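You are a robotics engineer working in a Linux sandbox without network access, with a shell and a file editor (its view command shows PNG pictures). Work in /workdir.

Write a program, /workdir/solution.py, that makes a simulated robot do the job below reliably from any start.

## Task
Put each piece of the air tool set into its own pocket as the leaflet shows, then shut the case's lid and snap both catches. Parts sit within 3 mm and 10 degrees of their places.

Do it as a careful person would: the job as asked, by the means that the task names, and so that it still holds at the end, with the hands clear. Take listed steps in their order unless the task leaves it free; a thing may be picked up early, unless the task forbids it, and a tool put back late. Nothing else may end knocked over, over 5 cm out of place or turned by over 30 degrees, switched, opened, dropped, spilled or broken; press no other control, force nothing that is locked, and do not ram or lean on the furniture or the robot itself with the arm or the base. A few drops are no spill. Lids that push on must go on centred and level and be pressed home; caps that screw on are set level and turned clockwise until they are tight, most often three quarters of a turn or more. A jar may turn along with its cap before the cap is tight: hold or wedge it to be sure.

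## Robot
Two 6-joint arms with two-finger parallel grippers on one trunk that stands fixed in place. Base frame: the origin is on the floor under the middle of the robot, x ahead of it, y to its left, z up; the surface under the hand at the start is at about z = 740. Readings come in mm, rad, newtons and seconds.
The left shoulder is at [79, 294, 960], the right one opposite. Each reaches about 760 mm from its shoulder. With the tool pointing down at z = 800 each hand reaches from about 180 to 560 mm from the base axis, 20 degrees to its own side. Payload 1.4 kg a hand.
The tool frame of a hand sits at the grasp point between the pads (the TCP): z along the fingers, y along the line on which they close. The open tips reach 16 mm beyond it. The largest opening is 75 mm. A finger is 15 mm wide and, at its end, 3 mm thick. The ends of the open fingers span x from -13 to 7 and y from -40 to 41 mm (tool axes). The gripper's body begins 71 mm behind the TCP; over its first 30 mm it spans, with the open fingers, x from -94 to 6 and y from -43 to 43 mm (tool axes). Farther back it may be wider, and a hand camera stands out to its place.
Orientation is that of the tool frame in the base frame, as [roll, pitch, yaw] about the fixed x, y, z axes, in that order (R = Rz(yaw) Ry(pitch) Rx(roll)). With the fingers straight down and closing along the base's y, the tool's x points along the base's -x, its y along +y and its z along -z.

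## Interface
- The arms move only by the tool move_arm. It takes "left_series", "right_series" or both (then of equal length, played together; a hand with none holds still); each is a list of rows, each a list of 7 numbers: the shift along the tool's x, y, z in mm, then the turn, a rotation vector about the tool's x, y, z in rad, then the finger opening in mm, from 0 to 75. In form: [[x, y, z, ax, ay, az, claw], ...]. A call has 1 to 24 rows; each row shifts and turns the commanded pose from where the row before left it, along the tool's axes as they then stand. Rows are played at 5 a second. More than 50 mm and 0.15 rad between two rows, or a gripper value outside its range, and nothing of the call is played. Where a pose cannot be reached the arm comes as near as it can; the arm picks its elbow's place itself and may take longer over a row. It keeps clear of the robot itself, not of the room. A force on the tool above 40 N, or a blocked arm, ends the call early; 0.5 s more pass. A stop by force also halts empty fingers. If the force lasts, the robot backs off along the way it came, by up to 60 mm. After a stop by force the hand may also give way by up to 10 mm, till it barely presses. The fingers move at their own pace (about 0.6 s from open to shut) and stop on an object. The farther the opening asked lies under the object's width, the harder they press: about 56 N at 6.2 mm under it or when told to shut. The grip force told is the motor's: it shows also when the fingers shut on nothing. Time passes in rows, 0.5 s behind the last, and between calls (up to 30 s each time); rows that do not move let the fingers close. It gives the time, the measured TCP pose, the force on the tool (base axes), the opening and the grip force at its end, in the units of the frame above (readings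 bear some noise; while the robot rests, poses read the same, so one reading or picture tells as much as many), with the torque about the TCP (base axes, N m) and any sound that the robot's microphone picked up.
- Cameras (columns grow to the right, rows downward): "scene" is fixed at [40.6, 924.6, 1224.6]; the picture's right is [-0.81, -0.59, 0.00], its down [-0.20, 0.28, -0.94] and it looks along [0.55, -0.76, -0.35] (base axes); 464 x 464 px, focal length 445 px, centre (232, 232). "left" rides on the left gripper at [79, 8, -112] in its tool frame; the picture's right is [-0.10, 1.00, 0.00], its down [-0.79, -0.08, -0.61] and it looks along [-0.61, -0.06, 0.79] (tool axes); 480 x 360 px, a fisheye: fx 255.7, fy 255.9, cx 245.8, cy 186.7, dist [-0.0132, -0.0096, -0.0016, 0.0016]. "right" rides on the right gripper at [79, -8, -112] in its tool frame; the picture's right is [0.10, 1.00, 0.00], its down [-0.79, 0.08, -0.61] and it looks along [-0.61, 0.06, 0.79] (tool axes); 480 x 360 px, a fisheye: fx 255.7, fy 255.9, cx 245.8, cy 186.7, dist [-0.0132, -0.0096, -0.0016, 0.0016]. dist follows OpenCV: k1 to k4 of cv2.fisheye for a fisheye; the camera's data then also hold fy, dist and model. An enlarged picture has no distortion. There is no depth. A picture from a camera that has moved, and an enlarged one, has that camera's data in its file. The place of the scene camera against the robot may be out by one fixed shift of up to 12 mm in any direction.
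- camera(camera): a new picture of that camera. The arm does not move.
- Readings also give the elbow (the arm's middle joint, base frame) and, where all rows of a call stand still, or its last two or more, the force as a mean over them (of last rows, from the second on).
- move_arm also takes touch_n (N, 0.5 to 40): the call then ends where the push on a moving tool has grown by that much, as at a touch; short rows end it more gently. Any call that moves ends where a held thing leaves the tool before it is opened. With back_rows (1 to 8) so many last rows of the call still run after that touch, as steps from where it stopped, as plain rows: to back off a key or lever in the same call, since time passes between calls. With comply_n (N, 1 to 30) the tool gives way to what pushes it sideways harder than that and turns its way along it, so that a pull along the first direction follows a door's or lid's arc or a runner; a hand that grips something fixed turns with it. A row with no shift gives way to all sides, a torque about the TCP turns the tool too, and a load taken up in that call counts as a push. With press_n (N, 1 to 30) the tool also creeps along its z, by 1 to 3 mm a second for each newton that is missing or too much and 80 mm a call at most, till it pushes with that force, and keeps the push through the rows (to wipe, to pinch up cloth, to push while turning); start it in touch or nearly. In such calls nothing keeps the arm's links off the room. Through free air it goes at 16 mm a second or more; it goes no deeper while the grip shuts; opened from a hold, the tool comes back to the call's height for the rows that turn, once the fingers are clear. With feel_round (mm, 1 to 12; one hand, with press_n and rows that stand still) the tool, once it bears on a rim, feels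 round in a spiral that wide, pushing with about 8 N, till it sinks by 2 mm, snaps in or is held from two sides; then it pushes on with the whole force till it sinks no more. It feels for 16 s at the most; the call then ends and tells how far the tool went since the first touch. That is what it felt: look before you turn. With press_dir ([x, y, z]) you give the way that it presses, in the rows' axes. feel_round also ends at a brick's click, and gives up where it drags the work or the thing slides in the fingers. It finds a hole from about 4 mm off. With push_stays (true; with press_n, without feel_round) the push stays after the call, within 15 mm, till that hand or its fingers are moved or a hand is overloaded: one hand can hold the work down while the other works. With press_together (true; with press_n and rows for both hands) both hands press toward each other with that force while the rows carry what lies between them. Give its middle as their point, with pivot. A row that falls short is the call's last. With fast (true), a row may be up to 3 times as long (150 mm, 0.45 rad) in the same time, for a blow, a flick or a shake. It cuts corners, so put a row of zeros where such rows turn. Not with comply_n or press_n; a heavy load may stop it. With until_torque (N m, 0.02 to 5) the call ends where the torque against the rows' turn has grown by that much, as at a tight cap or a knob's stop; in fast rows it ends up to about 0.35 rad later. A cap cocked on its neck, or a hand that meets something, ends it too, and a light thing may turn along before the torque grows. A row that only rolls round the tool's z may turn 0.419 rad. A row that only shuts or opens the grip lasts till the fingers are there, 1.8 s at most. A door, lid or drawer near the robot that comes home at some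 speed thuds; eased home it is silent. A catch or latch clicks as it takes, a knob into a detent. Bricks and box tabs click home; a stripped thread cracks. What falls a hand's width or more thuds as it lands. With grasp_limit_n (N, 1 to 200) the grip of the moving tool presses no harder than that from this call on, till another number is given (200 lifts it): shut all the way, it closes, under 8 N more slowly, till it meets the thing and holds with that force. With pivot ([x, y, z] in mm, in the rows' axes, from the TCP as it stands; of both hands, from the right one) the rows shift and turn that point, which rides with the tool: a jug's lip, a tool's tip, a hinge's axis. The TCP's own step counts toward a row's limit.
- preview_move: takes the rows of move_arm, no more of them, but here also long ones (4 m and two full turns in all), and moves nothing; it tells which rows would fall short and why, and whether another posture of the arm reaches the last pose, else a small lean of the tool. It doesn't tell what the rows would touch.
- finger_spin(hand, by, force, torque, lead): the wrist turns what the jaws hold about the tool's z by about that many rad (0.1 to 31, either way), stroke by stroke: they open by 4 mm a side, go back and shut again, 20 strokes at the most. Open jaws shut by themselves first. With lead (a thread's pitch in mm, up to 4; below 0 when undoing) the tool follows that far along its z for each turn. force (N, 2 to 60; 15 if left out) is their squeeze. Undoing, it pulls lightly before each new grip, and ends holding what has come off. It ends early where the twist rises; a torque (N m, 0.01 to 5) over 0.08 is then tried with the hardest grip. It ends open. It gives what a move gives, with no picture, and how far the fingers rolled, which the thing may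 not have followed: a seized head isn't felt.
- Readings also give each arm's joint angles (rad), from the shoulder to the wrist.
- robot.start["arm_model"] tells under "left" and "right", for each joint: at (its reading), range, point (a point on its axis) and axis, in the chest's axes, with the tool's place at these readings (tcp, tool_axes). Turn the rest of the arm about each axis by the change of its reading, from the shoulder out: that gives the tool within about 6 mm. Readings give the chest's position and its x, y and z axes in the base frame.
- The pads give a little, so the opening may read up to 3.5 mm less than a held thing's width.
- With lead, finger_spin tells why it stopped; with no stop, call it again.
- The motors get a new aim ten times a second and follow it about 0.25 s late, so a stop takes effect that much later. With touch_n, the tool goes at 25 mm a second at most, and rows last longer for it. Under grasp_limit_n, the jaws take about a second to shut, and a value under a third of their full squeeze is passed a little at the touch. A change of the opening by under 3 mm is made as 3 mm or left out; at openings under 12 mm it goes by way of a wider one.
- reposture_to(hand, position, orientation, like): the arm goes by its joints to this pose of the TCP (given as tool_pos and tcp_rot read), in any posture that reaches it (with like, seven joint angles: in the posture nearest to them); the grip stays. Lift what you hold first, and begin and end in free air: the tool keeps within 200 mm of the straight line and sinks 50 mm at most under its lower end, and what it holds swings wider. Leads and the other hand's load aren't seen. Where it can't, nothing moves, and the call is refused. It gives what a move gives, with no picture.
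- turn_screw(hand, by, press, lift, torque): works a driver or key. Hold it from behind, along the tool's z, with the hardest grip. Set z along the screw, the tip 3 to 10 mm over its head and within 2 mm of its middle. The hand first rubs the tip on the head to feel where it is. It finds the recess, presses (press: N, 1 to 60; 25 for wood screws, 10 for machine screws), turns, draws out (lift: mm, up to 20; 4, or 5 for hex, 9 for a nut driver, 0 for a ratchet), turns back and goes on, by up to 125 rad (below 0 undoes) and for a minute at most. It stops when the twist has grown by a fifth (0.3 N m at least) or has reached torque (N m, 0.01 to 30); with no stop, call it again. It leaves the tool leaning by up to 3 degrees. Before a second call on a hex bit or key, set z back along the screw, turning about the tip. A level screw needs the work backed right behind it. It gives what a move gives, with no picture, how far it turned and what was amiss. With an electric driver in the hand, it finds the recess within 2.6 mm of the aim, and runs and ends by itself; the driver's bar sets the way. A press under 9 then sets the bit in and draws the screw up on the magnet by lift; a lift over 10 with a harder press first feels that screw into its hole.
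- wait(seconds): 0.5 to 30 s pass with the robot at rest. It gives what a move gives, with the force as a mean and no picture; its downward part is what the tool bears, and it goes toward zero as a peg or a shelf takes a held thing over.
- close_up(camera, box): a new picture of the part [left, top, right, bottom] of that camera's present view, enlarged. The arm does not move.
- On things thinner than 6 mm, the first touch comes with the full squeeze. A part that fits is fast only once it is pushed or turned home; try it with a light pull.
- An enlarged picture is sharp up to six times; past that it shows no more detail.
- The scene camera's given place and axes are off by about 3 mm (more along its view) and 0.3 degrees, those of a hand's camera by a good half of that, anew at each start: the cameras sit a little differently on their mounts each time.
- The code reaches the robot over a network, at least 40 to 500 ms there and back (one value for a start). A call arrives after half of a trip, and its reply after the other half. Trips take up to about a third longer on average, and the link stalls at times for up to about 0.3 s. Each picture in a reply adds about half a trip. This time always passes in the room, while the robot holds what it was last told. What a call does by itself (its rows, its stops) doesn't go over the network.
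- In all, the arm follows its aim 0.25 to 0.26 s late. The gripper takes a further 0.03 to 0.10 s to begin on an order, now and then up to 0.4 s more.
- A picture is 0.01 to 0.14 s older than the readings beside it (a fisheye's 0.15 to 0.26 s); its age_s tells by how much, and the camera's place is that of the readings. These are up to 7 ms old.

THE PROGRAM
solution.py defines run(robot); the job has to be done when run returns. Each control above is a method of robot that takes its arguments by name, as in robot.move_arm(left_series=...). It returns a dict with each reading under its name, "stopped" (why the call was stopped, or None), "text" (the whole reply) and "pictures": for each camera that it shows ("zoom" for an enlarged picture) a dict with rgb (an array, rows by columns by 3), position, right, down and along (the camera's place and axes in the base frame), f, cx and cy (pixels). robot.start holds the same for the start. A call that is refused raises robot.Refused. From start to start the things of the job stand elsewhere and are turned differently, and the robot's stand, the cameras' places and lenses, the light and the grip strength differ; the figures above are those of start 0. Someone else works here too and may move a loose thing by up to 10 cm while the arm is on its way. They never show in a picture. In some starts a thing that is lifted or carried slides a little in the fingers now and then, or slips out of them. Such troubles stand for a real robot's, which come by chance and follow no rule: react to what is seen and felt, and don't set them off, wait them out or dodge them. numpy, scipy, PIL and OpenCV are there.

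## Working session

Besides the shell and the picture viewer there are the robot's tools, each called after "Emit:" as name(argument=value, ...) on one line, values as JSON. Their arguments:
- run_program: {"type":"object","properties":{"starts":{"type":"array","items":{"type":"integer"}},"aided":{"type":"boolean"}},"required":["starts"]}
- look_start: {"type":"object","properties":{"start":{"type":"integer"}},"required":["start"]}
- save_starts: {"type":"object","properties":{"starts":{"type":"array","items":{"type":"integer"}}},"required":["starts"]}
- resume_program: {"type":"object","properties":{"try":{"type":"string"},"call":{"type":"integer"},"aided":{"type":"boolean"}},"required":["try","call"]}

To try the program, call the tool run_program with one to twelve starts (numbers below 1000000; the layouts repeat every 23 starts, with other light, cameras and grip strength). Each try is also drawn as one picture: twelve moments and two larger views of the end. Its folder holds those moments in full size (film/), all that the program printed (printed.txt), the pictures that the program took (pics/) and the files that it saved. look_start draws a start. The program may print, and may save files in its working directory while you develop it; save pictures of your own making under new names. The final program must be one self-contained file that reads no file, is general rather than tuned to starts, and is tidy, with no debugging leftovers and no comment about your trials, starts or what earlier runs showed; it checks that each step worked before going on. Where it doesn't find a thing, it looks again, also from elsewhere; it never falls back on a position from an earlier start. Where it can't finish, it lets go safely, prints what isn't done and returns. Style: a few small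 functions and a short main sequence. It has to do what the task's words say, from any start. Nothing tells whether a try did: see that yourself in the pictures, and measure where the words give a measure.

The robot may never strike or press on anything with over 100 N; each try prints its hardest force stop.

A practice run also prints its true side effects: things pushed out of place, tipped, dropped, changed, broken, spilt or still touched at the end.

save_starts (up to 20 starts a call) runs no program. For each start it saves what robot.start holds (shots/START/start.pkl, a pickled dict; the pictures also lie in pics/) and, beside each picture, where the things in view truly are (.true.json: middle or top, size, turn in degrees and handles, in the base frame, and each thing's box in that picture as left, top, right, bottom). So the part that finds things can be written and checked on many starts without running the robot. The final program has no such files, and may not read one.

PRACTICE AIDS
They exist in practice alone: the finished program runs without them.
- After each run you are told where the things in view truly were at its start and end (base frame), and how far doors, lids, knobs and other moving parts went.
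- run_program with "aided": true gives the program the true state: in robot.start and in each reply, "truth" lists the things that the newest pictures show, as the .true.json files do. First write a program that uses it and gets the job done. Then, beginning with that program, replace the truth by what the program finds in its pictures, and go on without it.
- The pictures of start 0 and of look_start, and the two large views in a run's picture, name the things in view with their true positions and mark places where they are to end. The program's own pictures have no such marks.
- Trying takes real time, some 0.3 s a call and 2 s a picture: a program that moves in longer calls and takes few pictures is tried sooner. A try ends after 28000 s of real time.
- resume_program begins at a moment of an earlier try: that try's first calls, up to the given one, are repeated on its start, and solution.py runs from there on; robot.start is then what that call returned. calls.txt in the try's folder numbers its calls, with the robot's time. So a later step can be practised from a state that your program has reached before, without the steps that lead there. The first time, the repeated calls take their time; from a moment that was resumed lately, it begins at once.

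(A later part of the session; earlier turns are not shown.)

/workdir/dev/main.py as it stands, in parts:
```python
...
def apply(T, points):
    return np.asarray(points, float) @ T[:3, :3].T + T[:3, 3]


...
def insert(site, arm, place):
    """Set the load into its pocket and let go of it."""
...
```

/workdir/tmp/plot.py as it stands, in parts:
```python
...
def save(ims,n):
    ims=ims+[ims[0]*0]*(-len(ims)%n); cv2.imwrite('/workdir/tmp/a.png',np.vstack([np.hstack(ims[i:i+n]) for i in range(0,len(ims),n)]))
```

```bash
cd /workdir; sed -n 1625,1800p solution.py; ls runs/065_start1016/pics | grep png | tr '\n' ' '
```

```text
    kind, across = arm.load.kind, heading(inv(arm.grip) @ turned(Z, 90))
    turns = [(0, 0, 0)] + [axis * angle for axis in (Y, Z) for angle in (-0.2, 0.2, -0.4, 0.4)]
    shifts = [-arm.tool[2, :3] * down for down in (0, 5, 10, 15)] + [-5 * X, 5 * X]
    for turn, shift in itertools.product(turns, shifts):
        guess = arm.tool @ pose(PINCH + shift, turn) @ pose(-PINCH) @ arm.grip
        yield fit(view, kind.shape, guess, (0.7, 3, 3, 2, 0.3, 4 if kind.period else 0.1), SPANS, across)


def see_load(arm, border=12, fresh=False):
    """Measure how the part lies in the jaws. Gives the view. A grip that is not fresh is kept unless it shows wrong."""
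    part, shape = arm.load, arm.load.kind.shape
    view = arm.look(apply(arm.tool @ arm.grip, shape.middle), part.kind.radius + border)
    bare, held, met = View(view.picture, view.camera, view.screens[:1]), arm.tool @ arm.grip, 0
    if not fresh:
        met = fit(bare, shape, held, [0.12] * 6, (1, 0.5))[1]
        slid = fit(bare, shape, held, (0.12, 0.12, 3, 2, 0.3, 0.3), SPANS, heading(inv(arm.grip) @ turned(Z, 90)))
        held, met = slid if slid[1] > met + 0.12 else (held, met)
    if met < 0.6:
        met = max(met + 0.2, 0.5)
        for found in regrip_fits(bare, arm):
            held, met = max((held, met), found, key=lambda entry: entry[1])
            if found[1] > 0.75:
                break
    part.pose, arm.grip = held, inv(arm.tool) @ held
    view.screens[1] = (shape, held)
    return view


def sight_part(site, arm, part):
    """Where an arm has to aim at a loose part. On the case, the foam's pattern is a surer guide than the part."""
    if site.on_case(part):
        return case_in(site, arm.look(part.middle, part.kind.radius + 50)) @ inv(site.case) @ part.pose
    seen, met = track(look_at_part(site, arm, part, 20), part)
    return seen if met > 0.55 else part.pose


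def pick(site, part, grasp):
    """From above a part, take it and lift it clear."""
    arm, lift = grasp.arm, grasp.lift(part.pose)
    arm.opening = grasp.opening
    arm.line(raised(part.pose @ grasp.hold, lift - 8), 10, still=1)
    T = sight_part(site, arm, part) @ grasp.hold
    aim = raised(T, arm.sinks)
    blocked = arm.lower(aim, touch_n=18) and distance(arm.tool, aim) > 3
    if not blocked:
        arm.jaws(0, grasp_limit_n=40)
    if blocked or not -4 < arm.gap - grasp.width < 8:
        arm.jaws(grasp.opening)
        arm.line(raised(T, lift))
        if not part.stands:     # it has to be looked at afresh
            site.loose.remove(part)
        raise Trouble(f'the fingers {"met something near" if blocked else "missed"} the {part.kind.name}')
    site.loose.remove(part)
    arm.load, arm.grasp = part, replace(grasp, width=arm.gap)
    arm.grip = pose((inv(arm.tool) @ aim)[:3, 3] * (1, 0, 1)) @ inv(grasp.hold)
    arm.line(raised(T, 18), 6, still=1)
    see_load(arm, fresh=True)
    arm.sinks += np.clip(0.4 * (part.pose @ grasp.hold - arm.tool)[2, 3], -1, 1)


def fetch(site, part, grasp):
    """Look at a part from close by and pick it up. Gives False where it lies so that the grasp no longer suits."""
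    arm = grasp.arm
    site.handled.append(part)
    site.stalls += 1
    bearable = strain(arm, part.pose @ grasp.hold) + 1 + site.stalls
    for _ in range(2):
        arm.opening = min(grasp.opening + 15, 75)
        travel(site, arm, grasp.above(part.pose))
        there = site.on_case(part) or look_again(site, arm, part)
        if not (there and strain(arm, part.pose @ grasp.hold) < bearable and can_take(site, part, grasp, 5)):
            return False
        if distance(arm.tool, grasp.above(part.pose)) < 20:
            break
    pick(site, part, grasp)
    return True


def release(arm):
    """Open the jaws and draw the hand up. Gives the part."""
    part, arm.load, opening = arm.load, None, min(arm.grasp.width + 9, arm.grasp.opening)
    arm.jaws(opening)
    for _ in range(5):
        if arm.gap < opening - 2:       # wedged in a pocket, the fingers would lift the case
            arm.jaws(0)
            arm.nudge(3 * Z)
            arm.jaws(opening)
    arm.line(raised(arm.tool, arm.grasp.lift(arm.tool @ arm.grip) + 5), 8, still=1)
    return part


def set_down(site, arm, place):
    """Stand the load on the table."""
    travel(site, arm, raised(place @ inv(arm.grip), 20))
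    see_load(arm)
    arm.line(raised(place @ inv(arm.grip), -2), 2.5, still=1)
    site.loose.append(laid_down(release(arm).kind, place, 45))


def press_in(site, arm, place):
    """Look how far the load has sunk, and press on while it gives. Gives the eye, the case and the load's height."""
    shape, last = arm.load.kind.shape, 0
    while True:
        view = arm.look(apply(site.case @ place, shape.middle), arm.load.kind.radius + 50)
        case = case_in(site, view)
        height = (inv(case) @ arm.tool @ arm.grip)[2, 3]
        if not place[2, 3] + 1.5 < height < last - 1.3:
            return view.eye, case, height
        arm.line(raised(arm.tool, max(place[2, 3] - height - 2, -10)), 2, still=1)
        last = height


def sink(site, arm, place):
    """Get the load into a place in the case's frame. Gives the case as the arm sees it.

    Each miss tells how far the joints' friction and the eye for depth mislead.
    """
    kind, depth, bias = arm.load.kind, -place[2, 3], np.zeros(6)
    enough = max(0.7 * depth, 3 + kind.radius / 70)     # a long part can sink some way with one end on the rim
    bearable = strain(arm, site.case @ place @ inv(arm.grip)) + 6
    for attempt in range(11):
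        goal = place @ pose((*circle(attempt // 4 * 0.8, sides=5)[2 * attempt % 5], 0))     # later ones feel round
        aim = case_in(site, see_load(arm, 50)) @ goal @ pose(bias[:3], bias[3:]) @ inv(arm.grip)
        if attempt and strain(arm, aim) > bearable:
            raise Trouble(f'the {kind.name} has turned too far in the jaws')
        arm.follow([arm.inverse(raised(aim, depth + up)) for up in (9, -min(depth + 3, 7))], 2, still=1)
        eye, case, height = press_in(site, arm, place)
        if height < -enough:
            return case
        if attempt and height > 12:
            raise Trouble(f'something keeps the {kind.name} from its pocket')
        if height < -2.1:       # the fingers may bear on the foam: sinking as far once more will do
            enough = max(0.7 * depth - 0.6, 2)
        else:                   # it bears on the rim, so its true height is nil
            foot = arm.tool @ arm.grip
            arm.grip = inv(arm.tool) @ pose(0.7 * np.clip(height, -1.3, 1.5) * unit(foot[:3, 3] - eye)) @ foot
        bias -= 0.35 * np.clip(twist(inv(case @ goal) @ arm.tool @ arm.grip), -2.5, 2.5) * (1, 1, 0, 0, 0, 1)
        arm.line(raised(arm.tool, 16 - min(height, 0)), 6, still=1)
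    raise Trouble(f'the {kind.name} does not go into its pocket')


def insert(site, arm, place):
    """Set the load into its pocket and let go of it."""
    kind, place = arm.load.kind, inv(site.case) @ place
    travel(site, arm, raised(site.case @ place @ inv(arm.grip), 15 - place[2, 3]))
    case = sink(site, arm, place)
    for step in range(8):       # the fingers have to open above the foam
        short = 1.5 - lowest_tip(inv(case) @ arm.tool, arm.gap)
        if short > 1.3:
            arm.nudge(Z * min(short, 2)) if step else arm.line(raised(arm.tool, short), 1.5, still=1)
    part = release(arm)
    part.seat = raised(place, -place[2, 3] - kind.depth)
    part.pose = site.case @ part.seat
    site.packed.append(part)

# ---------------------------------------------------------------- the lid and its catches

TAB_PINCH = 12      # newtons, light enough for the tab to pivot
AJAR = 8            # degrees


def lid_strain(site, arm):
    """How awkward it is for an arm to swing the lid by its tab; infinite where it cannot."""
    room = min(arm.room(arm.inverse(site.tab_pose(angle))) for angle in np.linspace(0, LID_OPEN, 10))
    return 1 / room if room > 0.02 else np.inf


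def lid_arms(site):
    return sorted(site.arms, key=lambda arm: lid_strain(site, arm))


def sight_tab(site, arm):
    """How far the tab shows from where the arm expects it."""
    lid = site.case @ lid_frame(site.lid)
    view = arm.look(apply(lid, TAB), 45)
    seen, met = max((fit(view, TAB_AND_RIM, lid @ pose(shift), (2, 2, 1, 0.5, 0.5, 1.5), (4, *SPANS))
000_left.png 000_right.png 000_scene.png 001_left.png 005_zoom.png 006_zoom.png 008_zoom.png 011_zoom.png 013_zoom.png 016_zoom.png 019_zoom.png 021_zoom.png 024_zoom.png 026_zoom.png 029_zoom.png 033_zoom.png 034_zoom.png 037_zoom.png 040_zoom.png 043_zoom.png 045_zoom.png 048_zoom.png 050_zoom.png 053_zoom.png 056_zoom.png 059_zoom.png 063_zoom.png 064_zoom.png 065_zoom.png 067_zoom.png 068_zoom.png 070_zoom.png 072_zoom.png 073_zoom.png 074_zoom.png 078_zoom.png 079_zoom.png 080_zoom.png 082_zoom.png 083_zoom.png 084_zoom.png 087_zoom.png 088_zoom.png 089_zoom.png 093_zoom.png 095_zoom.png 100_zoom.png 102_zoom.png 105_zoom.png 109_zoom.png 112_zoom.png 114_zoom.png 119_zoom.png 121_zoom.png 123_zoom.png 126_zoom.png 128_zoom.png 130_zoom.png 132_zoom.png 137_zoom.png 142_zoom.png 144_zoom.png 148_zoom.png 151_zoom.png 153_zoom.png 157_zoom.png 162_zoom.png 164_zoom.png 169_zoom.png 171_zoom.png 173_zoom.png 175_zoom.png 180_zoom.png 182_zoom.png 184_zoom.png 191_zoom.png 194_zoom.png 200_zoom.png 202_zoom.png 207_zoom.png 210_zoom.png 212_zoom.png 215_zoom.png 217_zoom.png 219_zoom.png 221_zoom.png 223_zoom.png 225_zoom.png 230_zoom.png 233_zoom.png 235_zoom.png 241_zoom.png 243_zoom.png 245_zoom.png 247_zoom.png 249_zoom.png 251_zoom.png 253_zoom.png 256_zoom.png 258_zoom.png 262_zoom.png 264_zoom.png 266_zoom.png 273_zoom.png 275_zoom.png 277_zoom.png 279_zoom.png 281_zoom.png 283_zoom.png 285_zoom.png 288_zoom.png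 292_zoom.png 295_zoom.png 297_zoom.png 299_zoom.png 304_zoom.png 306_zoom.png 309_zoom.png 315_zoom.png 317_zoom.png 321_zoom.png 324_zoom.png 330_zoom.png 332_zoom.png 336_zoom.png 340_zoom.png 342_zoom.png 344_zoom.png 346_zoom.png 348_zoom.png 356_zoom.png 359_zoom.png 362_zoom.png 366_zoom.png 368_zoom.png 370_zoom.png 374_zoom.png 376_zoom.png 378_zoom.png 383_zoom.png 386_zoom.png 388_zoom.png 390_zoom.png 392_zoom.png 394_zoom.png 396_zoom.png 398_zoom.png 400_zoom.png 402_zoom.png 407_zoom.png 409_zoom.png 411_zoom.png 415_zoom.png 417_zoom.png 419_zoom.png 423_zoom.png 425_zoom.png 427_zoom.png 432_zoom.png 434_zoom.png 436_zoom.png 444_zoom.png 446_zoom.png 448_zoom.png 452_zoom.png 454_zoom.png 457_zoom.png 459_zoom.png 463_zoom.png 465_zoom.png 467_zoom.png 471_zoom.png 473_zoom.png 475_zoom.png 477_zoom.png 481_zoom.png 485_zoom.png 486_zoom.png 487_zoom.png 488_zoom.png 489_zoom.png 492_zoom.png 493_zoom.png 494_zoom.png 495_zoom.png 496_zoom.png 497_zoom.png 498_zoom.png 499_zoom.png 500_zoom.png 502_zoom.png 504_zoom.png 506_zoom.png 520_zoom.png 530_zoom.png 
```

```bash
cd /workdir; cat py; cat > tmp/z1.py <<'EOF'
from PIL import Image, ImageDraw
import sys
run=sys.argv[1]; ids=sys.argv[2:]
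ims=[]
for i in ids:
    im=Image.open(f'runs/{run}/pics/{i}_zoom.png').convert('RGB'); print(i, im.size)
    im.thumbnail((400,400)); ImageDraw.Draw(im).text((4,4),i,fill=(255,0,0)); ims.append(im)
cols=4; rows=(len(ims)+cols-1)//cols
M=Image.new('RGB',(400*cols,400*rows))
for k,im in enumerate(ims): M.paste(im,(400*(k%cols),400*(k//cols)))
M.save('tmp/a.png')
EOF
python3 tmp/z1.py 065_start1016 148 151 153 157 162 164 169 171 173 175 180 182 485 486 487 488
```

```text
#!/bin/sh
PYTHONPATH=$PYTHONPATH:/workdir/dev:/workdir/tmp exec python3 "$@"
148 (480, 480)
151 (480, 480)
153 (480, 480)
157 (480, 480)
162 (480, 480)
164 (480, 480)
169 (480, 480)
171 (480, 480)
173 (480, 480)
175 (480, 480)
180 (480, 480)
182 (480, 480)
485 (480, 480)
486 (480, 480)
487 (480, 480)
488 (480, 480)
```

View /workdir/tmp/a.png

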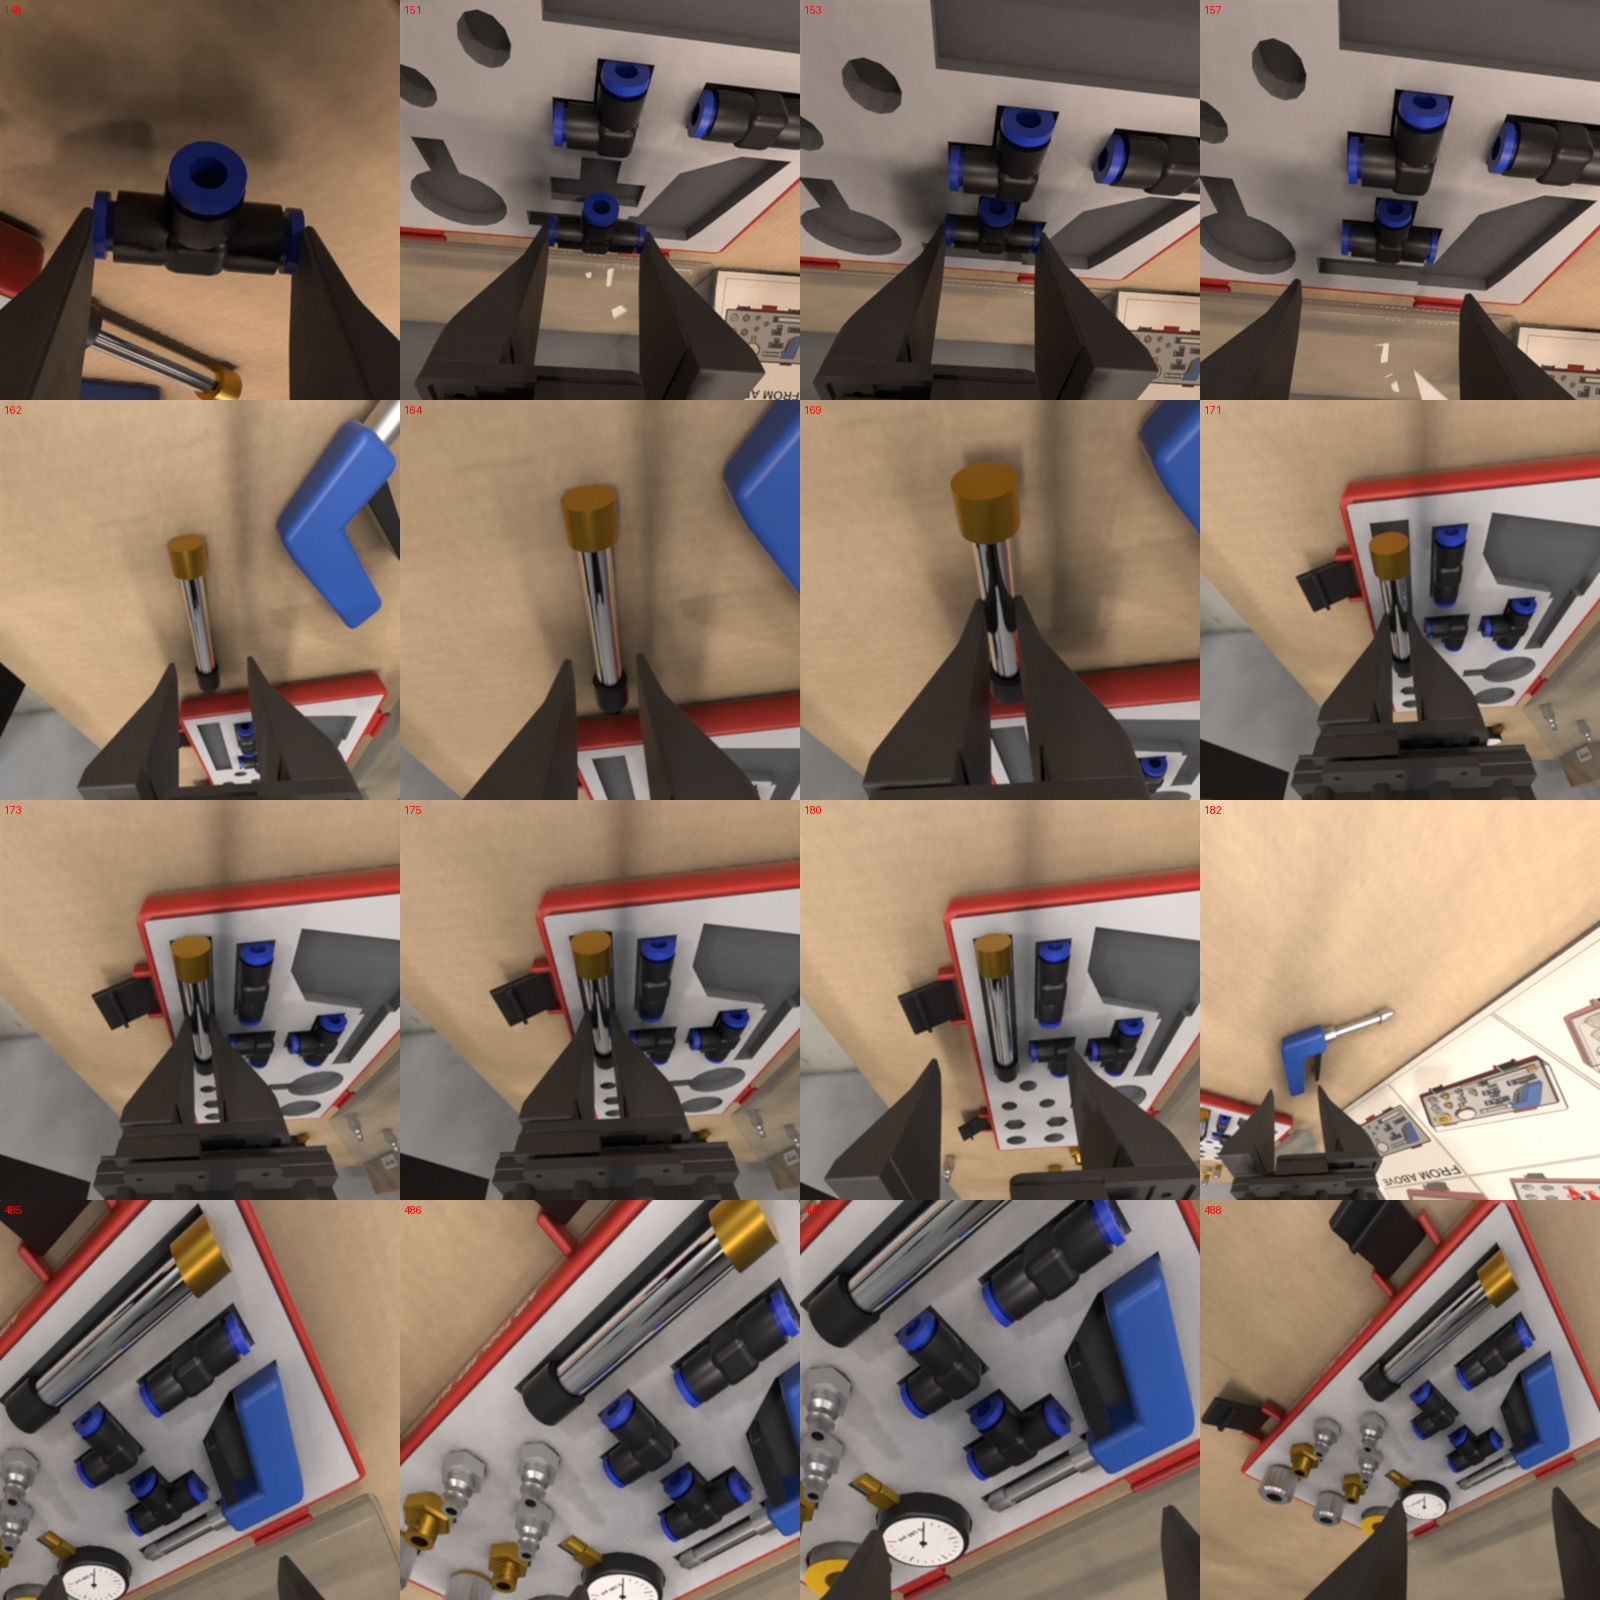

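```bash
cd /workdir; cat > tmp/ends065.txt <<'EOF'
1013: blow gun middle [526.0, 118.0, 766.0], turned -89.0 degrees; dial gauge middle [533.0, 16.0, 766.0], turned -90.0 degrees; thread tape roll middle [544.0, -47.0, 767.0], turned -138.0 degrees; tire chuck middle [437.0, 127.0, 768.0], turned -89.0 degrees; quick coupler middle [486.0, -59.0, 770.0], turned 102.0 degrees; hex reducer middle [487.0, -18.0, 772.0], turned 31.0 degrees; quick coupler middle [439.0, -59.0, 770.0], turned 16.0 degrees; hex reducer middle [439.0, -19.0, 772.0], turned 91.0 degrees; steel nipple middle [453.0, 51.0, 774.0], turned 31.0 degrees; steel nipple middle [435.0, 20.0, 774.0], turned 32.0 degrees; steel nipple middle [473.0, 20.0, 774.0], turned -89.0 degrees; tee connector middle [515.0, 95.0, 767.0], turned -89.0 degrees; elbow connector middle [471.0, 90.0, 767.0], turned -89.0 degrees; straight connector middle [466.0, 153.0, 768.0], turned -89.0 degrees
1014: blow gun middle [483.0, 114.0, 766.0], turned -90.0 degrees; dial gauge middle [489.0, 12.0, 766.0], turned -91.0 degrees; thread tape roll middle [500.0, -51.0, 767.0], turned -69.0 degrees; tire chuck middle [392.0, 122.0, 768.0], turned -90.0 degrees; quick coupler middle [442.0, -63.0, 770.0], turned 132.0 degrees; hex reducer middle [396.0, -24.0, 772.0], turned -150.0 degrees; quick coupler middle [397.0, -63.0, 770.0], turned 79.0 degrees; hex reducer middle [442.0, -23.0, 772.0], turned 31.0 degrees; steel nipple middle [410.0, 48.0, 774.0], turned 31.0 degrees; steel nipple middle [429.0, 16.0, 774.0], turned 31.0 degrees; steel nipple middle [391.0, 15.0, 774.0], turned 30.0 degrees; tee connector middle [472.0, 91.0, 767.0], turned -89.0 degrees; elbow connector middle [427.0, 87.0, 767.0], turned -89.0 degrees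; straight connector middle [422.0, 148.0, 768.0], turned -90.0 degrees
1015: blow gun middle [484.0, 63.0, 766.0], turned -91.0 degrees; dial gauge middle [489.0, -38.0, 766.0], turned -89.0 degrees; thread tape roll middle [499.0, -103.0, 767.0], turned -99.0 degrees; tire chuck middle [391.0, 73.0, 768.0], turned -90.0 degrees; quick coupler middle [394.0, -111.0, 770.0], turned 116.0 degrees; hex reducer middle [442.0, -73.0, 772.0], turned 29.0 degrees; quick coupler middle [440.0, -112.0, 770.0], turned -71.0 degrees; hex reducer middle [394.0, -72.0, 772.0], turned 89.0 degrees; steel nipple middle [410.0, -2.0, 774.0], turned 90.0 degrees; steel nipple middle [391.0, -33.0, 774.0], turned -30.0 degrees; steel nipple middle [429.0, -33.0, 774.0], turned -30.0 degrees; tee connector middle [473.0, 40.0, 767.0], turned -90.0 degrees; elbow connector middle [430.0, 35.0, 767.0], turned -90.0 degrees; straight connector middle [425.0, 97.0, 767.0], turned 90.0 degrees
1016: blow gun middle [534.0, 14.0, 766.0], turned -90.0 degrees; dial gauge middle [540.0, -87.0, 766.0], turned -90.0 degrees; thread tape roll middle [551.0, -153.0, 767.0], turned 107.0 degrees; tire chuck middle [443.0, 25.0, 770.0], turned -90.0 degrees; quick coupler middle [445.0, -162.0, 770.0], turned 164.0 degrees; hex reducer middle [445.0, -122.0, 772.0], turned -150.0 degrees; quick coupler middle [492.0, -161.0, 770.0], turned 123.0 degrees; hex reducer middle [492.0, -122.0, 772.0], turned 150.0 degrees; steel nipple middle [460.0, -52.0, 774.0], turned 147.0 degrees; steel nipple middle [480.0, -82.0, 774.0], turned -90.0 degrees; steel nipple middle [442.0, -83.0, 774.0], turned 90.0 degrees; tee connector middle [524.0, -10.0, 767.0], turned -90.0 degrees; elbow connector middle [479.0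, -14.0, 767.0], turned -90.0 degrees; straight connector middle [475.0, 47.0, 768.0], turned -90.0 degrees
1017: blow gun middle [484.0, 63.0, 766.0], turned -90.0 degrees; dial gauge middle [488.0, -39.0, 766.0], turned -91.0 degrees; thread tape roll middle [499.0, -101.0, 767.0], turned 164.0 degrees; tire chuck middle [391.0, 74.0, 768.0], turned -91.0 degrees; quick coupler middle [440.0, -113.0, 770.0], turned 8.0 degrees; hex reducer middle [441.0, -73.0, 772.0], turned 150.0 degrees; quick coupler middle [394.0, -111.0, 770.0], turned -11.0 degrees; hex reducer middle [394.0, -71.0, 772.0], turned 150.0 degrees; steel nipple middle [391.0, -32.0, 774.0], turned 151.0 degrees; steel nipple middle [428.0, -34.0, 774.0], turned 150.0 degrees; steel nipple middle [409.0, -1.0, 774.0], turned -151.0 degrees; tee connector middle [472.0, 41.0, 767.0], turned -90.0 degrees; elbow connector middle [428.0, 36.0, 767.0], turned -91.0 degrees; straight connector middle [426.0, 99.0, 768.0], turned 89.0 degrees
1018: blow gun middle [434.0, 113.0, 766.0], turned -90.0 degrees; dial gauge middle [440.0, 12.0, 766.0], turned -90.0 degrees; thread tape roll middle [451.0, -53.0, 767.0], turned -149.0 degrees; tire chuck middle [342.0, 123.0, 768.0], turned -90.0 degrees; quick coupler middle [346.0, -63.0, 770.0], turned -135.0 degrees; hex reducer middle [345.0, -22.0, 772.0], turned -150.0 degrees; quick coupler middle [393.0, -63.0, 770.0], turned -38.0 degrees; hex reducer middle [393.0, -23.0, 772.0], turned -150.0 degrees; steel nipple middle [380.0, 18.0, 774.0], turned -89.0 degrees; steel nipple middle [342.0, 16.0, 774.0], turned 90.0 degrees; steel nipple middle [362.0, 48.0, 774.0], turned -30.0 degrees; tee connector middle [423.0, 91.0, 767.0], turned -90.0 degrees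; elbow connector middle [378.0, 87.0, 767.0], turned -90.0 degrees; straight connector middle [374.0, 148.0, 768.0], turned 90.0 degrees
1019: blow gun middle [434.0, 114.0, 766.0], turned -90.0 degrees; dial gauge middle [440.0, 12.0, 766.0], turned -89.0 degrees; thread tape roll middle [451.0, -53.0, 767.0], turned -64.0 degrees; tire chuck middle [341.0, 123.0, 768.0], turned -90.0 degrees; quick coupler middle [345.0, -62.0, 770.0], turned -163.0 degrees; hex reducer middle [393.0, -23.0, 772.0], turned -90.0 degrees; quick coupler middle [392.0, -62.0, 770.0], turned -53.0 degrees; hex reducer middle [347.0, -21.0, 772.0], turned 90.0 degrees; steel nipple middle [360.0, 48.0, 774.0], turned -90.0 degrees; steel nipple middle [380.0, 18.0, 774.0], turned 30.0 degrees; steel nipple middle [341.0, 16.0, 774.0], turned -150.0 degrees; tee connector middle [422.0, 92.0, 767.0], turned -90.0 degrees; elbow connector middle [380.0, 86.0, 767.0], turned -90.0 degrees; straight connector middle [375.0, 148.0, 768.0], turned 90.0 degrees
1020: blow gun middle [484.0, 114.0, 766.0], turned -90.0 degrees; dial gauge middle [489.0, 11.0, 766.0], turned -91.0 degrees; thread tape roll middle [502.0, -52.0, 767.0], turned -138.0 degrees; tire chuck middle [392.0, 124.0, 768.0], turned -90.0 degrees; quick coupler middle [396.0, -62.0, 770.0], turned 115.0 degrees; hex reducer middle [442.0, -23.0, 772.0], turned -91.0 degrees; quick coupler middle [442.0, -63.0, 770.0], turned 171.0 degrees; hex reducer middle [395.0, -22.0, 772.0], turned 90.0 degrees; steel nipple middle [391.0, 17.0, 774.0], turned 89.0 degrees; steel nipple middle [410.0, 49.0, 774.0], turned 31.0 degrees; steel nipple middle [430.0, 16.0, 774.0], turned 150.0 degrees; tee connector middle [474.0, 91.0, 767.0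], turned -90.0 degrees; elbow connector middle [429.0, 86.0, 767.0], turned -90.0 degrees; straight connector middle [425.0, 149.0, 768.0], turned -90.0 degrees
1021: blow gun middle [535.0, 62.0, 766.0], turned -90.0 degrees; dial gauge middle [539.0, -39.0, 766.0], turned -90.0 degrees; thread tape roll middle [551.0, -101.0, 767.0], turned 177.0 degrees; tire chuck middle [441.0, 72.0, 768.0], turned -90.0 degrees; quick coupler middle [492.0, -112.0, 770.0], turned -16.0 degrees; hex reducer middle [492.0, -71.0, 772.0], turned -91.0 degrees; quick coupler middle [446.0, -112.0, 770.0], turned -96.0 degrees; hex reducer middle [446.0, -73.0, 772.0], turned 30.0 degrees; steel nipple middle [479.0, -34.0, 774.0], turned -29.0 degrees; steel nipple middle [441.0, -33.0, 774.0], turned -90.0 degrees; steel nipple middle [461.0, -2.0, 774.0], turned -90.0 degrees; tee connector middle [523.0, 40.0, 767.0], turned -90.0 degrees; elbow connector middle [479.0, 35.0, 767.0], turned -90.0 degrees; straight connector middle [475.0, 99.0, 768.0], turned 90.0 degrees
1022: blow gun middle [485.0, 13.0, 766.0], turned -90.0 degrees; dial gauge middle [490.0, -87.0, 766.0], turned -90.0 degrees; thread tape roll middle [502.0, -151.0, 767.0], turned -20.0 degrees; tire chuck middle [391.0, 23.0, 768.0], turned -90.0 degrees; quick coupler middle [395.0, -163.0, 770.0], turned -17.0 degrees; hex reducer middle [443.0, -123.0, 772.0], turned -150.0 degrees; quick coupler middle [443.0, -163.0, 770.0], turned 89.0 degrees; hex reducer middle [395.0, -122.0, 772.0], turned 30.0 degrees; steel nipple middle [412.0, -53.0, 774.0], turned -90.0 degrees; steel nipple middle [392.0, -84.0, 774.0], turned -150.0 degrees; steel nipple middle [430.0, -84.0, 774.0], turned 31.0 degrees; tee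 connector middle [474.0, -9.0, 767.0], turned -90.0 degrees; elbow connector middle [428.0, -12.0, 767.0], turned -90.0 degrees; straight connector middle [423.0, 48.0, 768.0], turned -90.0 degrees
1023: blow gun middle [485.0, 162.0, 766.0], turned -90.0 degrees; dial gauge middle [489.0, 61.0, 766.0], turned -93.0 degrees; thread tape roll middle [499.0, -3.0, 767.0], turned -147.0 degrees; tire chuck middle [394.0, 172.0, 768.0], turned -91.0 degrees; quick coupler middle [442.0, -12.0, 770.0], turned -156.0 degrees; hex reducer middle [395.0, 29.0, 772.0], turned -91.0 degrees; quick coupler middle [395.0, -11.0, 770.0], turned -122.0 degrees; hex reducer middle [441.0, 28.0, 772.0], turned 90.0 degrees; steel nipple middle [430.0, 67.0, 774.0], turned 30.0 degrees; steel nipple middle [391.0, 68.0, 774.0], turned -30.0 degrees; steel nipple middle [411.0, 98.0, 774.0], turned -151.0 degrees; tee connector middle [473.0, 142.0, 767.0], turned -90.0 degrees; elbow connector middle [430.0, 136.0, 767.0], turned -90.0 degrees; straight connector middle [426.0, 197.0, 768.0], turned 89.0 degrees
EOF
cat > dev/measure.py <<'EOF'
"""Rigid fit of the printed end positions to the seats: how far each part lies from its place."""
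import re, sys, numpy as np
sys.path.insert(0, '/workdir/dev')
import main as M
K = {k.name: k for k in M.KINDS}
for line in open(sys.argv[1]):
    start, rest = line.split(':', 1)
    rows = [(n.strip().replace('thread ', ''), np.array([float(a), float(b), float(c)]), float(t)) for n, a, b, c, t in
            re.findall(r'([a-z ]+) middle \[([-\d.]+), ([-\d.]+), ([-\d.]+)\], turned ([-\d.]+)', rest)]
    mid = {n: [M.apply(s, k.shape.middle) for s in k.seats] for n, k in K.items()}
    off = np.mean([p for _, p, _ in rows], 0) - np.mean([m for v in mid.values() for m in v], 0)
    P = np.array([p for _, p, _ in rows])
    Q = np.array([min(mid[n], key=lambda m: np.linalg.norm(m + off - p)) for n, p, _ in rows])
    assert len({tuple(q) for q in Q}) == 14
    a, b = Q[:, :2] - Q[:, :2].mean(0), P[:, :2] - P[:, :2].mean(0)
    th = np.arctan2((a[:, 0] * b[:, 1] - a[:, 1] * b[:, 0]).sum(), (a * b).sum())
    R = np.array([[np.cos(th), -np.sin(th)], [np.sin(th), np.cos(th)]])
    e = np.c_[b - a @ R.T, P[:, 2] - Q[:, 2] - np.median(P[:, 2] - Q[:, 2])]
    d = np.linalg.norm(e, axis=1)
    ang = [0 if not K[n].period else abs((t + 90 - np.degrees(th) + K[n].period / 2) % K[n].period - K[n].period / 2) for n, _, t in rows]
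    o = np.argsort(-d)[:2]
    print(start, f'case yaw {np.degrees(th):.1f}', 'worst:', *(f'{rows[i][0]} {d[i]:.1f} {e[i].round(1)}' for i in o), f'max turn {max(ang):.1f}')
EOF
python3 dev/measure.py tmp/ends065.txt; head -5 runs/064_start1001/calls.txt; grep -l "truly" -r runs/064_start1001 | head
```

```text
1013 case yaw 0.5 worst: tire chuck 2.5 [2.1 1.1 1. ] straight connector 1.7 [-0.6  1.3  1. ] max turn 1.5
1014 case yaw 0.7 worst: tire chuck 1.5 [1.  0.4 1. ] elbow connector 1.4 [-0.3  1.4  0. ] max turn 1.7
1015 case yaw -0.5 worst: tire chuck 2.1 [-1.8  0.4  1. ] elbow connector 1.9 [ 1.7 -0.9  0. ] max turn 1.5
1016 case yaw -0.2 worst: tire chuck 3.7 [-0.1  2.1  3. ] tee connector 1.8 [ 1.4 -1.2  0. ] max turn 2.8
1017 case yaw -0.5 worst: tire chuck 1.9 [-1.4  0.8  1. ] straight connector 1.9 [1.4 0.6 1. ] max turn 1.5
1018 case yaw 0.2 worst: tire chuck 1.4 [-0.5  0.8  1. ] steel nipple 1.4 [ 1.3  0.2 -0.5] max turn 0.8
1019 case yaw 0.1 worst: tire chuck 1.9 [-1.5  0.5  1. ] elbow connector 1.6 [ 1.6 -0.2  0. ] max turn 0.9
1020 case yaw -0.1 worst: tape roll 2.1 [2.1 0.  0. ] tire chuck 1.9 [-0.8  1.4  1. ] max turn 1.1
1021 case yaw 0.0 worst: tire chuck 1.9 [-1.6 -0.3  1. ] straight connector 1.7 [0.5 1.2 1. ] max turn 1.0
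1022 case yaw 0.4 worst: elbow connector 2.1 [-0.3  2.1  0. ] tee connector 1.9 [ 1.9 -0.2  0. ] max turn 0.6
1023 case yaw -0.7 worst: straight connector 1.5 [ 0.  -1.1  1. ] tire chuck 1.5 [ 0.2 -1.   1. ] max turn 2.3
1 0.2 s camera
2 4.4 s move_arm
3 7.9 s move_arm
4 8.3 s close_up
5 8.9 s close_up
runs/064_start1001/solution.py
```

```bash
cd /workdir; sed -n 695,745p solution.py; sed -n 1365,1480p solution.py
```

```text
        score, T = agreed(views, shape, [T] + turns, 8)
    for view in views:
        seen, met = fit(view, shape, T, (3, 3, 3, 5, 5, 5), SPANS)
        T, mets = pose(apply(T, shape.middle) - apply(seen, shape.middle)) @ seen, mets + [met]
    roll = np.degrees(np.arctan2(T[2, 0], T[2, 2])) if kind.rolls else 0
    return score + np.mean(mets), swivelled(shape, T, T[:3, 1], roll)


def shows_through(view, case, shape, T):
    """The share of the foam's edges that show although a shape at that pose would hide them."""
    sides = np.array([apply(case, FOAM_EDGES[0] + way * FOAM_EDGES[2]) for way in (1.5, -1.5)])
    hidden = shape.cast(apply(inv(T), view.eye), apply(inv(T), sides.reshape(-1, 3)))[1] < 1
    sides = sides[:, hidden.reshape(2, -1).all(0)]
    cols, rows = view.project(sides[:, view.shows(sides[0], 9)]).round().astype(int).transpose(2, 0, 1)
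    foam, pocket = view.rgb[..., 1].take(rows * view.size[0] + cols, mode='clip')
    return np.sum((foam > 0.8 * view.wood[1]) & (pocket < 0.7 * foam)) / (len(foam) + 5)


def fallen_poses(views, case, kind, spots, tries):
    """How a part may lie in any posture near the spots, each a (point, floor), as (merit, pose), the best first.

    Of the rough matches, no more than tries in one place are followed up.
    """
    bare, found, chosen = [view.bare(case) for view in views], [], []
    doubt = lambda T: np.mean([shows_through(view, case, kind.shape, T) for view in views])
    for view, (spot, floor) in itertools.product(bare, spots):
        leanings = [turned(X, angle) for angle in (30, 60, 120) if floor > TABLE and kind.period <= 60]
        found += [best_heading(view, kind, stance, spot, floor) for stance in kind.stances + leanings]
    found = [(score - 0.4 * doubt(T), Part(kind, T)) for score, T in found if score > 0.15]
    for _, part in sorted(found, key=merit_of, reverse=True):
        if sum(norm(part.middle - other.middle) < 25 for other in chosen) < tries:
            chosen.append(part)
    settled = [settle(bare, kind, part.pose) for part in chosen[:16]]
    return sorted(((merit - 0.7 * doubt(T), T) for merit, T in settled), key=merit_of, reverse=True)


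def shows_seated(view, part, case):
    """The share of a packed part's edges that show where they belong."""
    view = View(view.picture, view.camera, view.screens + [(TRAY, case)])
    slack = (1, 1, 0.005, 0.01, 0.01, 1 if part.kind.period else 0.01)
    seen, met = fit(view, part.kind.shape, part.pose, slack, (2, 1.2, 0.8, 0.5))
    return met if distance(seen, part.pose) < 3 else 0.0

# ---------------------------------------------------------------- arms

JOINT_RANGE = np.array([(-2.5, 2.9), (-1.45, 1.97), (0.42, 2.95), (-1.45, 1.45), (0.15, 3.0), (-1.98, 1.98)])
SAG = np.radians([0, 0.7, 0.5, 6, -4, 0])                       # bend of each joint per unit of gravity_load
BACKLASH = np.radians([0.155, 0.05, 0.02, 0.03, 0.05, 0.05])    # half the play between a motor and its link
DRAG = np.radians([0.31, 0.6, 0.45, 0.32, 0.26, 0.3])           # how far a moving link trails its command
LEVER = np.array([450, 450, 350, 240, 170, 70])                 # mm that a joint moves the load per radian
STRETCHED = 0.72                                                # with less bend the elbow is slow and erratic
    note_parts(site, [part] + [other for other in seen if other not in there])
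    return True


# ---------------------------------------------------------------- finding a part that has fallen or sits badly

def sight_case(site, view):
    """The case's pose as the arm that took the picture has to aim at it, or None where it does not show there."""
    filled = [part for part in {*site.packed, *site.handled} if part.seat is not None]
    view = View(view.picture, view.camera, view.screens + [(part.kind.shape, site.case @ part.seat) for part in filled])
    for shift in (0 * X, 4 * X, -4 * X, 4 * Y, -4 * Y):
        case, met = fit(view, None, site.case @ pose(shift), (5, 5, 5, 1, 1, 1), (5, 3, 2, 1, 0.7, 0.5))
        if met > 0.4 and distance(case, site.case) < 12 and tilt(case) < 2:
            return case
    return None


def case_in(site, view):
    case = sight_case(site, view)
    if case is None:
        raise Trouble('the case is not where it was')
    return case


def look_among(site, arm, point, radius):
    """A picture with the known parts blanked out. On the case, the foam's pattern corrects the camera's pose."""
    view = arm.look(point, radius)
    case = sight_case(site, view) if site.floor(point) > TABLE else None
    camera = view.camera if case is None else site.case @ inv(case) @ view.camera
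    known = [(part.kind.shape, part.pose) for part in site.loose + site.packed]
    return View(view.picture, camera, view.screens + known)


def laid_down(kind, T, slant):
    """A part that rests on the table, squared up where no more than slant degrees are missing."""
    excess = tilt(T) - Part(kind, T).lean
    T = swivelled(kind.shape, T, unit(np.cross(T[:3, 2], Z)), excess if abs(excess) < slant else 0)
    return Part(kind, raised(T, TABLE - apply(T, kind.shape.points)[:, 2].min()))


def judge(site, views, kind, spot):
    """Note the part of a kind that views show near a spot, in its pocket or anyhow. Gives whether there is one."""
    for seat in site.free_seats(kind):
        part = Part(kind, site.case @ seat, seat)
        if norm(part.middle - spot) < 30 and np.mean([shows_seated(view, part, site.case) for view in views]) > 0.63:
            site.packed.append(part)
            return True
    spots = [(point, site.floor(point)) for point in (spot, *prism(circle(24, sides=5), 0, 0)[::2] + spot)]
    for merit, T in fallen_poses(views, site.case, kind, spots, 8):
        part = Part(kind, T)
        if site.floor(part.middle) == TABLE and apply(T, kind.shape.points)[:, 2].min() < TABLE + 9:
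            part = laid_down(kind, T, 14)
        if merit > 0.92 and not any(norm(part.middle - other.middle) < 12 for other in site.loose + site.packed):
            site.loose.append(part)
            return True
    return False


def inspect(site, kind, spot):
    """Look from three sides for a part near a spot. Gives whether it is there."""
    arm = site.nearest_arm(spot)
    views = [look_among(site, arm, spot, kind.radius + 55)
             for turn, pitch in ((45, -30), (0, -5), (-45, -30)) if face(site, arm, spot, turn, pitch, 230)]
    return bool(views) and judge(site, views, kind, spot)


def suspects(site, view, kind, centre, reach):
    """The points of a square where a part may lie in any posture: the likeliest on the table and on the case."""
    table, step = View(view.picture, view.camera, view.screens + [(TRAY, site.case)]), 0.7 * kind.radius + 8
    foam = apply(site.case, block(np.arange(step / 2 - 85, 90, step), np.arange(step / 2 - 142, 142, step), [5]))
    on_table = [(spot, TABLE) for _, spot in likely_spots(table, np.array([*centre[:2], TABLE + 10]), reach, [kind])]
    on_foam = [(spot, site.case[2, 3] - 2) for spot in foam if max(abs(spot - centre)) < reach]
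    found = []
    for spots, least in ((on_table, 0.72), (on_foam, 0.88)):
        limit = len(found) + 3
        for merit, T in fallen_poses([view], site.case, kind, spots, 2):
            middle = apply(T, kind.shape.middle)
            if merit > least and len(found) < limit and all(norm(middle - point) > 25 for _, point in found):
                found.append((merit - least, middle))
    return [point for _, point in sorted(found, key=merit_of, reverse=True)]


def hunt(site, kind, centres):
    """Look round each of the centres for a part in any posture. Gives whether it was found."""
    for centre in centres:
        arm = site.nearest_arm(centre)
        if face(site, arm, centre, 0, -5, 300):
            view = look_among(site, arm, centre, 140)
            if any(inspect(site, kind, spot) for spot in suspects(site, view, kind, centre, 130)):
                return True
    return False


def confirm(site, arm, part):
    """Check from where the hand is that a packed part sits in its pocket; if in doubt, it counts as missing."""
    site.packed.remove(part)
    site.handled.append(part)
    if shows_seated(look_among(site, arm, part.middle, part.kind.radius + 50), part, site.case) > 0.6:
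        site.packed.append(part)
        site.stalls = 0


def review(site):
    """Check every packed part once more."""
    for arm in site.arms:
        if face(site, arm, apply(site.case, (0, 70 * arm.sign, 0)), 0, -20, 240):
            for part in [part for part in site.packed if part.seat[1, 3] * arm.sign > 0]:
                confirm(site, arm, part)

# ---------------------------------------------------------------- planning a grasp

PITCH_COSTS = {0: 0, -15: 0.3, -28: 1, 15: 1.2, -37: 2, -44: 3, 25: 3, -50: 4, 32: 5,
               **{pitch: -0.5 * pitch - 21.5 for pitch in (*np.arange(-53, -62, -1.5), *np.arange(-62, -67, -0.7))}}
EASY = 9                            # the highest cost of a transfer that is fine enough for a pocket

# Where a part can be taken, the best first: into its pocket, or onto the table with a lean. A fussy way ends only
```

```bash
cd /workdir; sed -n 1928,2141p solution.py
```

```text
    arm.line(at(-30, 55), 8)
    arm.opening = 75
    if not snapped:
        raise Trouble('a catch did not click')

# ---------------------------------------------------------------- the job

def put_away(site, arm, way):
    """Put the load down at the end of a way, or of the next best one that the grip allows."""
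    part = arm.load
    for way, margin in itertools.product(WAYS[WAYS.index(way):], (0.5, -2)):
        option = chooser(site, part, way)(replace(arm.grasp, hold=inv(arm.grip), margin=margin), np.inf)
        if option and way == POCKET:
            insert(site, arm, option[1])
            arm.jaws(75)
            return confirm(site, arm, part)
        if option:
            return set_down(site, arm, option[1])
    raise Trouble(f'no place to put the {part.kind.name} down')


def transfer(site, parts, ways):
    """Move one of the parts along the best of the ways that any can take. Gives whether there was such a way."""
    for way, part in itertools.product(ways, parts):
        grasp = best_grasp(site, part, way)
        if grasp:
            if fetch(site, part, grasp):
                put_away(site, grasp.arm, way)
            return True
    return False


def within_reach(site, part):
    return any(can_take(site, part, grasp) for _, grasp in grasps(site, part))


def way_out(site, part, holders):
    """How to get at a part behind the case with some reach to spare: (holder, lid angle, draw, way), or None."""
    best, least = None, np.inf
    stages = (15, 0), (2, 0), (2, FULL_DRAW / 2), (2, FULL_DRAW)
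    for (angle, draw), way, holder in itertools.product(stages, WAYS[1:3], holders):
        trial = site.supposing(draw, lid=angle, holder=holder)
        grasp = least > 3 and can_draw(site, holder, draw) and best_grasp(trial, part, way)
        if grasp and (cost := strain(grasp.arm, part.pose @ grasp.hold) + site.whim()) < least - 0.5:
            best, least = (holder, angle, draw, way), cost
    return best


def fetch_from_behind(site, part):
    """With the lid lowered by one hand, let the other bring out a part and all others that the lid is in the way of.

    Gives whether that may help.
    """
    holders, hindering = lid_arms(site)[::-1 if site.stalls % 2 else 1], in_the_way(site, FULL_DRAW)
    cleared = replace(site, loose=[other for other in site.loose if other not in hindering])
    plan = way_out(cleared, part, holders)
    if plan and plan[2] and transfer(site, hindering, WAYS[1:3]):
        return True
    plan = way_out(site, part, holders) if hindering else plan
    if not plan:
        return False
    blocked = [other for other in site.loose if other is not part and not within_reach(site, other)]
    take_lid(site, plan[0])
    for _ in range(3):
        holder, angle, draw, way = plan
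        draw_case(site, draw)
        swing_lid(site, angle)
        transfer(site, [part], [way])
        plan = part in site.loose and way_out(site, part, [holder])
        if not plan:
            break
    for other in blocked * 2:
        if other in site.loose:
            transfer(site, [other], [way])
    open_lid(site)
    return True


def peek(site):
    take_lid(site, lid_arms(site)[0])
    swing_lid(site, 15)
    look_behind(site, site.other(site.holder))
    open_lid(site)


def search(site, kind):
    """Look for a missing part: round where it last was, then standing anywhere, then lying anywhere."""
    missing, tiles = site.missing(kind), block((300, 480, 660), range(-540, 541, 180), [TABLE + 10])
    steps = [lambda: survey(site, -150), lambda: peek(site), lambda: survey(site, 100), lambda: hunt(site, kind, tiles)]
    lost = [part for part in site.handled if part.kind is kind and part not in site.loose + site.packed]
    if lost:
        last = np.array([*lost[-1].middle[:2], site.floor(lost[-1].middle) + 8])
        foam = apply(site.case, block((-55, 0, 55), (-105, -35, 35, 105), [8]))
        near, foam = (sorted(points, key=lambda point: norm(point - last)) for points in (tiles, foam))
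        steps = [lambda: inspect(site, kind, last), lambda: hunt(site, kind, [last, *near[:4]]),
                 lambda: any(inspect(site, kind, spot) for spot in foam if norm(spot - last) < 200),
                 lambda: hunt(site, kind, near[4:9]), *steps]
    for step in steps:
        step()
        if site.missing(kind) < missing:
            site.handled = [part for part in site.handled if part not in lost[-1:]]
            return
    raise Trouble(f'the {kind.name} was not found')


def neighbours(part, others):
    """Those of the others that lie close to a part, the closest first."""
    gaps = [(norm(other.middle - part.middle) - other.kind.radius, other) for other in others if other is not part]
    return [other for gap, other in sorted(gaps, key=merit_of) if gap < part.kind.radius + 25]


def make_room(site, part):
    """Take a neighbour of a part away, even out of its pocket. Gives whether there was one to take."""
    if transfer(site, neighbours(part, site.loose), WAYS[1:]):
        return True
    frees = lambda gone: within_reach(replace(site, packed=[other for other in site.packed if other not in gone]), part)
    packed = neighbours(part, site.packed)
    for other in sorted(packed, key=lambda other: not frees([other])) if site.on_case(part) and frees(packed) else ():
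        site.packed.remove(other)
        site.loose.append(other)
        if transfer(site, [other], WAYS[1:3]):
            return True
        site.packed.append(site.loose.pop())
    return False


def advance(site, kind):
    """Bring a part of the kind into its pocket, or one step nearer to it."""
    if site.missing(kind):
        return search(site, kind)
    parts = [part for part in site.loose if part.kind is kind]
    parts = [part for part in parts if not part.stands] or parts
    part = parts[0]
    if transfer(site, parts, WAYS) or part.stands and fetch_from_behind(site, part) or make_room(site, part):
        return
    if site.on_case(part):      # it has to be looked at afresh
        site.loose.remove(part)
        site.handled.append(part)
    else:                       # from close by it may look nearer
        part.pose = pose(6 * unit((site.nearest_arm(part.middle).base - part.middle) * (1, 1, 0))) @ part.pose


def pack(site, kind):
    for _ in range(6 + 4 * len(kind.seats)):
        if site.counts()[kind]:
            advance(site, kind)
    if site.counts()[kind]:
        raise Trouble(f'the {kind.name} cannot be brought to its pocket')


def pack_again(site):
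    """Look at every pocket, and put right what has come out of place."""
    review(site)
    for kind in KINDS:
        pack(site, kind)


def recover(site):
    """Get the hands clear and empty, the case's place known and, while there is more to pack, the lid open."""
    if site.holder and site.holder.gap < TAB_WIDTH - 6:
        leave_lid(site)
    for arm in site.free_arms():
        if arm.tool[2, 3] < TABLE + 120:
            arm.line(raised(arm.tool, 50), 8)
    if not site.holder:
        relocate_case(site, min(site.arms, key=lambda arm: distance(arm.tool, site.case)))
    for arm in site.arms:
        if arm.load:
            put_away(site, arm, WAYS[1])
    if not site.holder and site.lid < LID_OPEN and any(site.counts().values()):
        take_lid(site, lid_arms(site)[0])
    if site.holder:
        open_lid(site)


def insist(site, step, *args):
    """Do a step, trying again after trouble. Gives whether it is done."""
    for attempt in range(7):
        try:
            if attempt and site.home is not None:
                recover(site)
            step(site, *args)
            return True
        except Trouble as trouble:
            print(f'Setback: {trouble}.')
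    return False


def withdraw(site):
    """Let go of everything and take the hands away, as far as that can be done."""
    with contextlib.suppress(Trouble):
        if site.holder or any(arm.load for arm in site.arms):
            recover(site)
    for arm in site.arms:
        with contextlib.suppress(Trouble):
            if arm.load:
                arm.line(raised(arm.tool, TABLE - arm.tool[2, 3]), 5, touch_n=15)
                release(arm)
            if arm is site.holder:
                leave_lid(site)
            if site.case is not None:
                park(site, arm)


def run(robot):
    site = Site([Arm(robot, side) for side in ('left', 'right')])
    steps = [('find the case', calibrate), ('find the parts', survey),
             *((f'pack the {kind.name}', pack, kind) for kind in KINDS),
             ('check the pockets', pack_again), ('shut the lid', shut_lid),
             *((f'snap the {arm.side} catch', snap, arm, catch) for arm, catch in zip(site.arms, CATCHES))]
    while steps and insist(site, *steps[0][1:]):
        del steps[0]
    withdraw(site)
    print('Not done: ' + ', '.join(step[0] for step in steps) if steps else 'The case is packed, shut and snapped.')
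```

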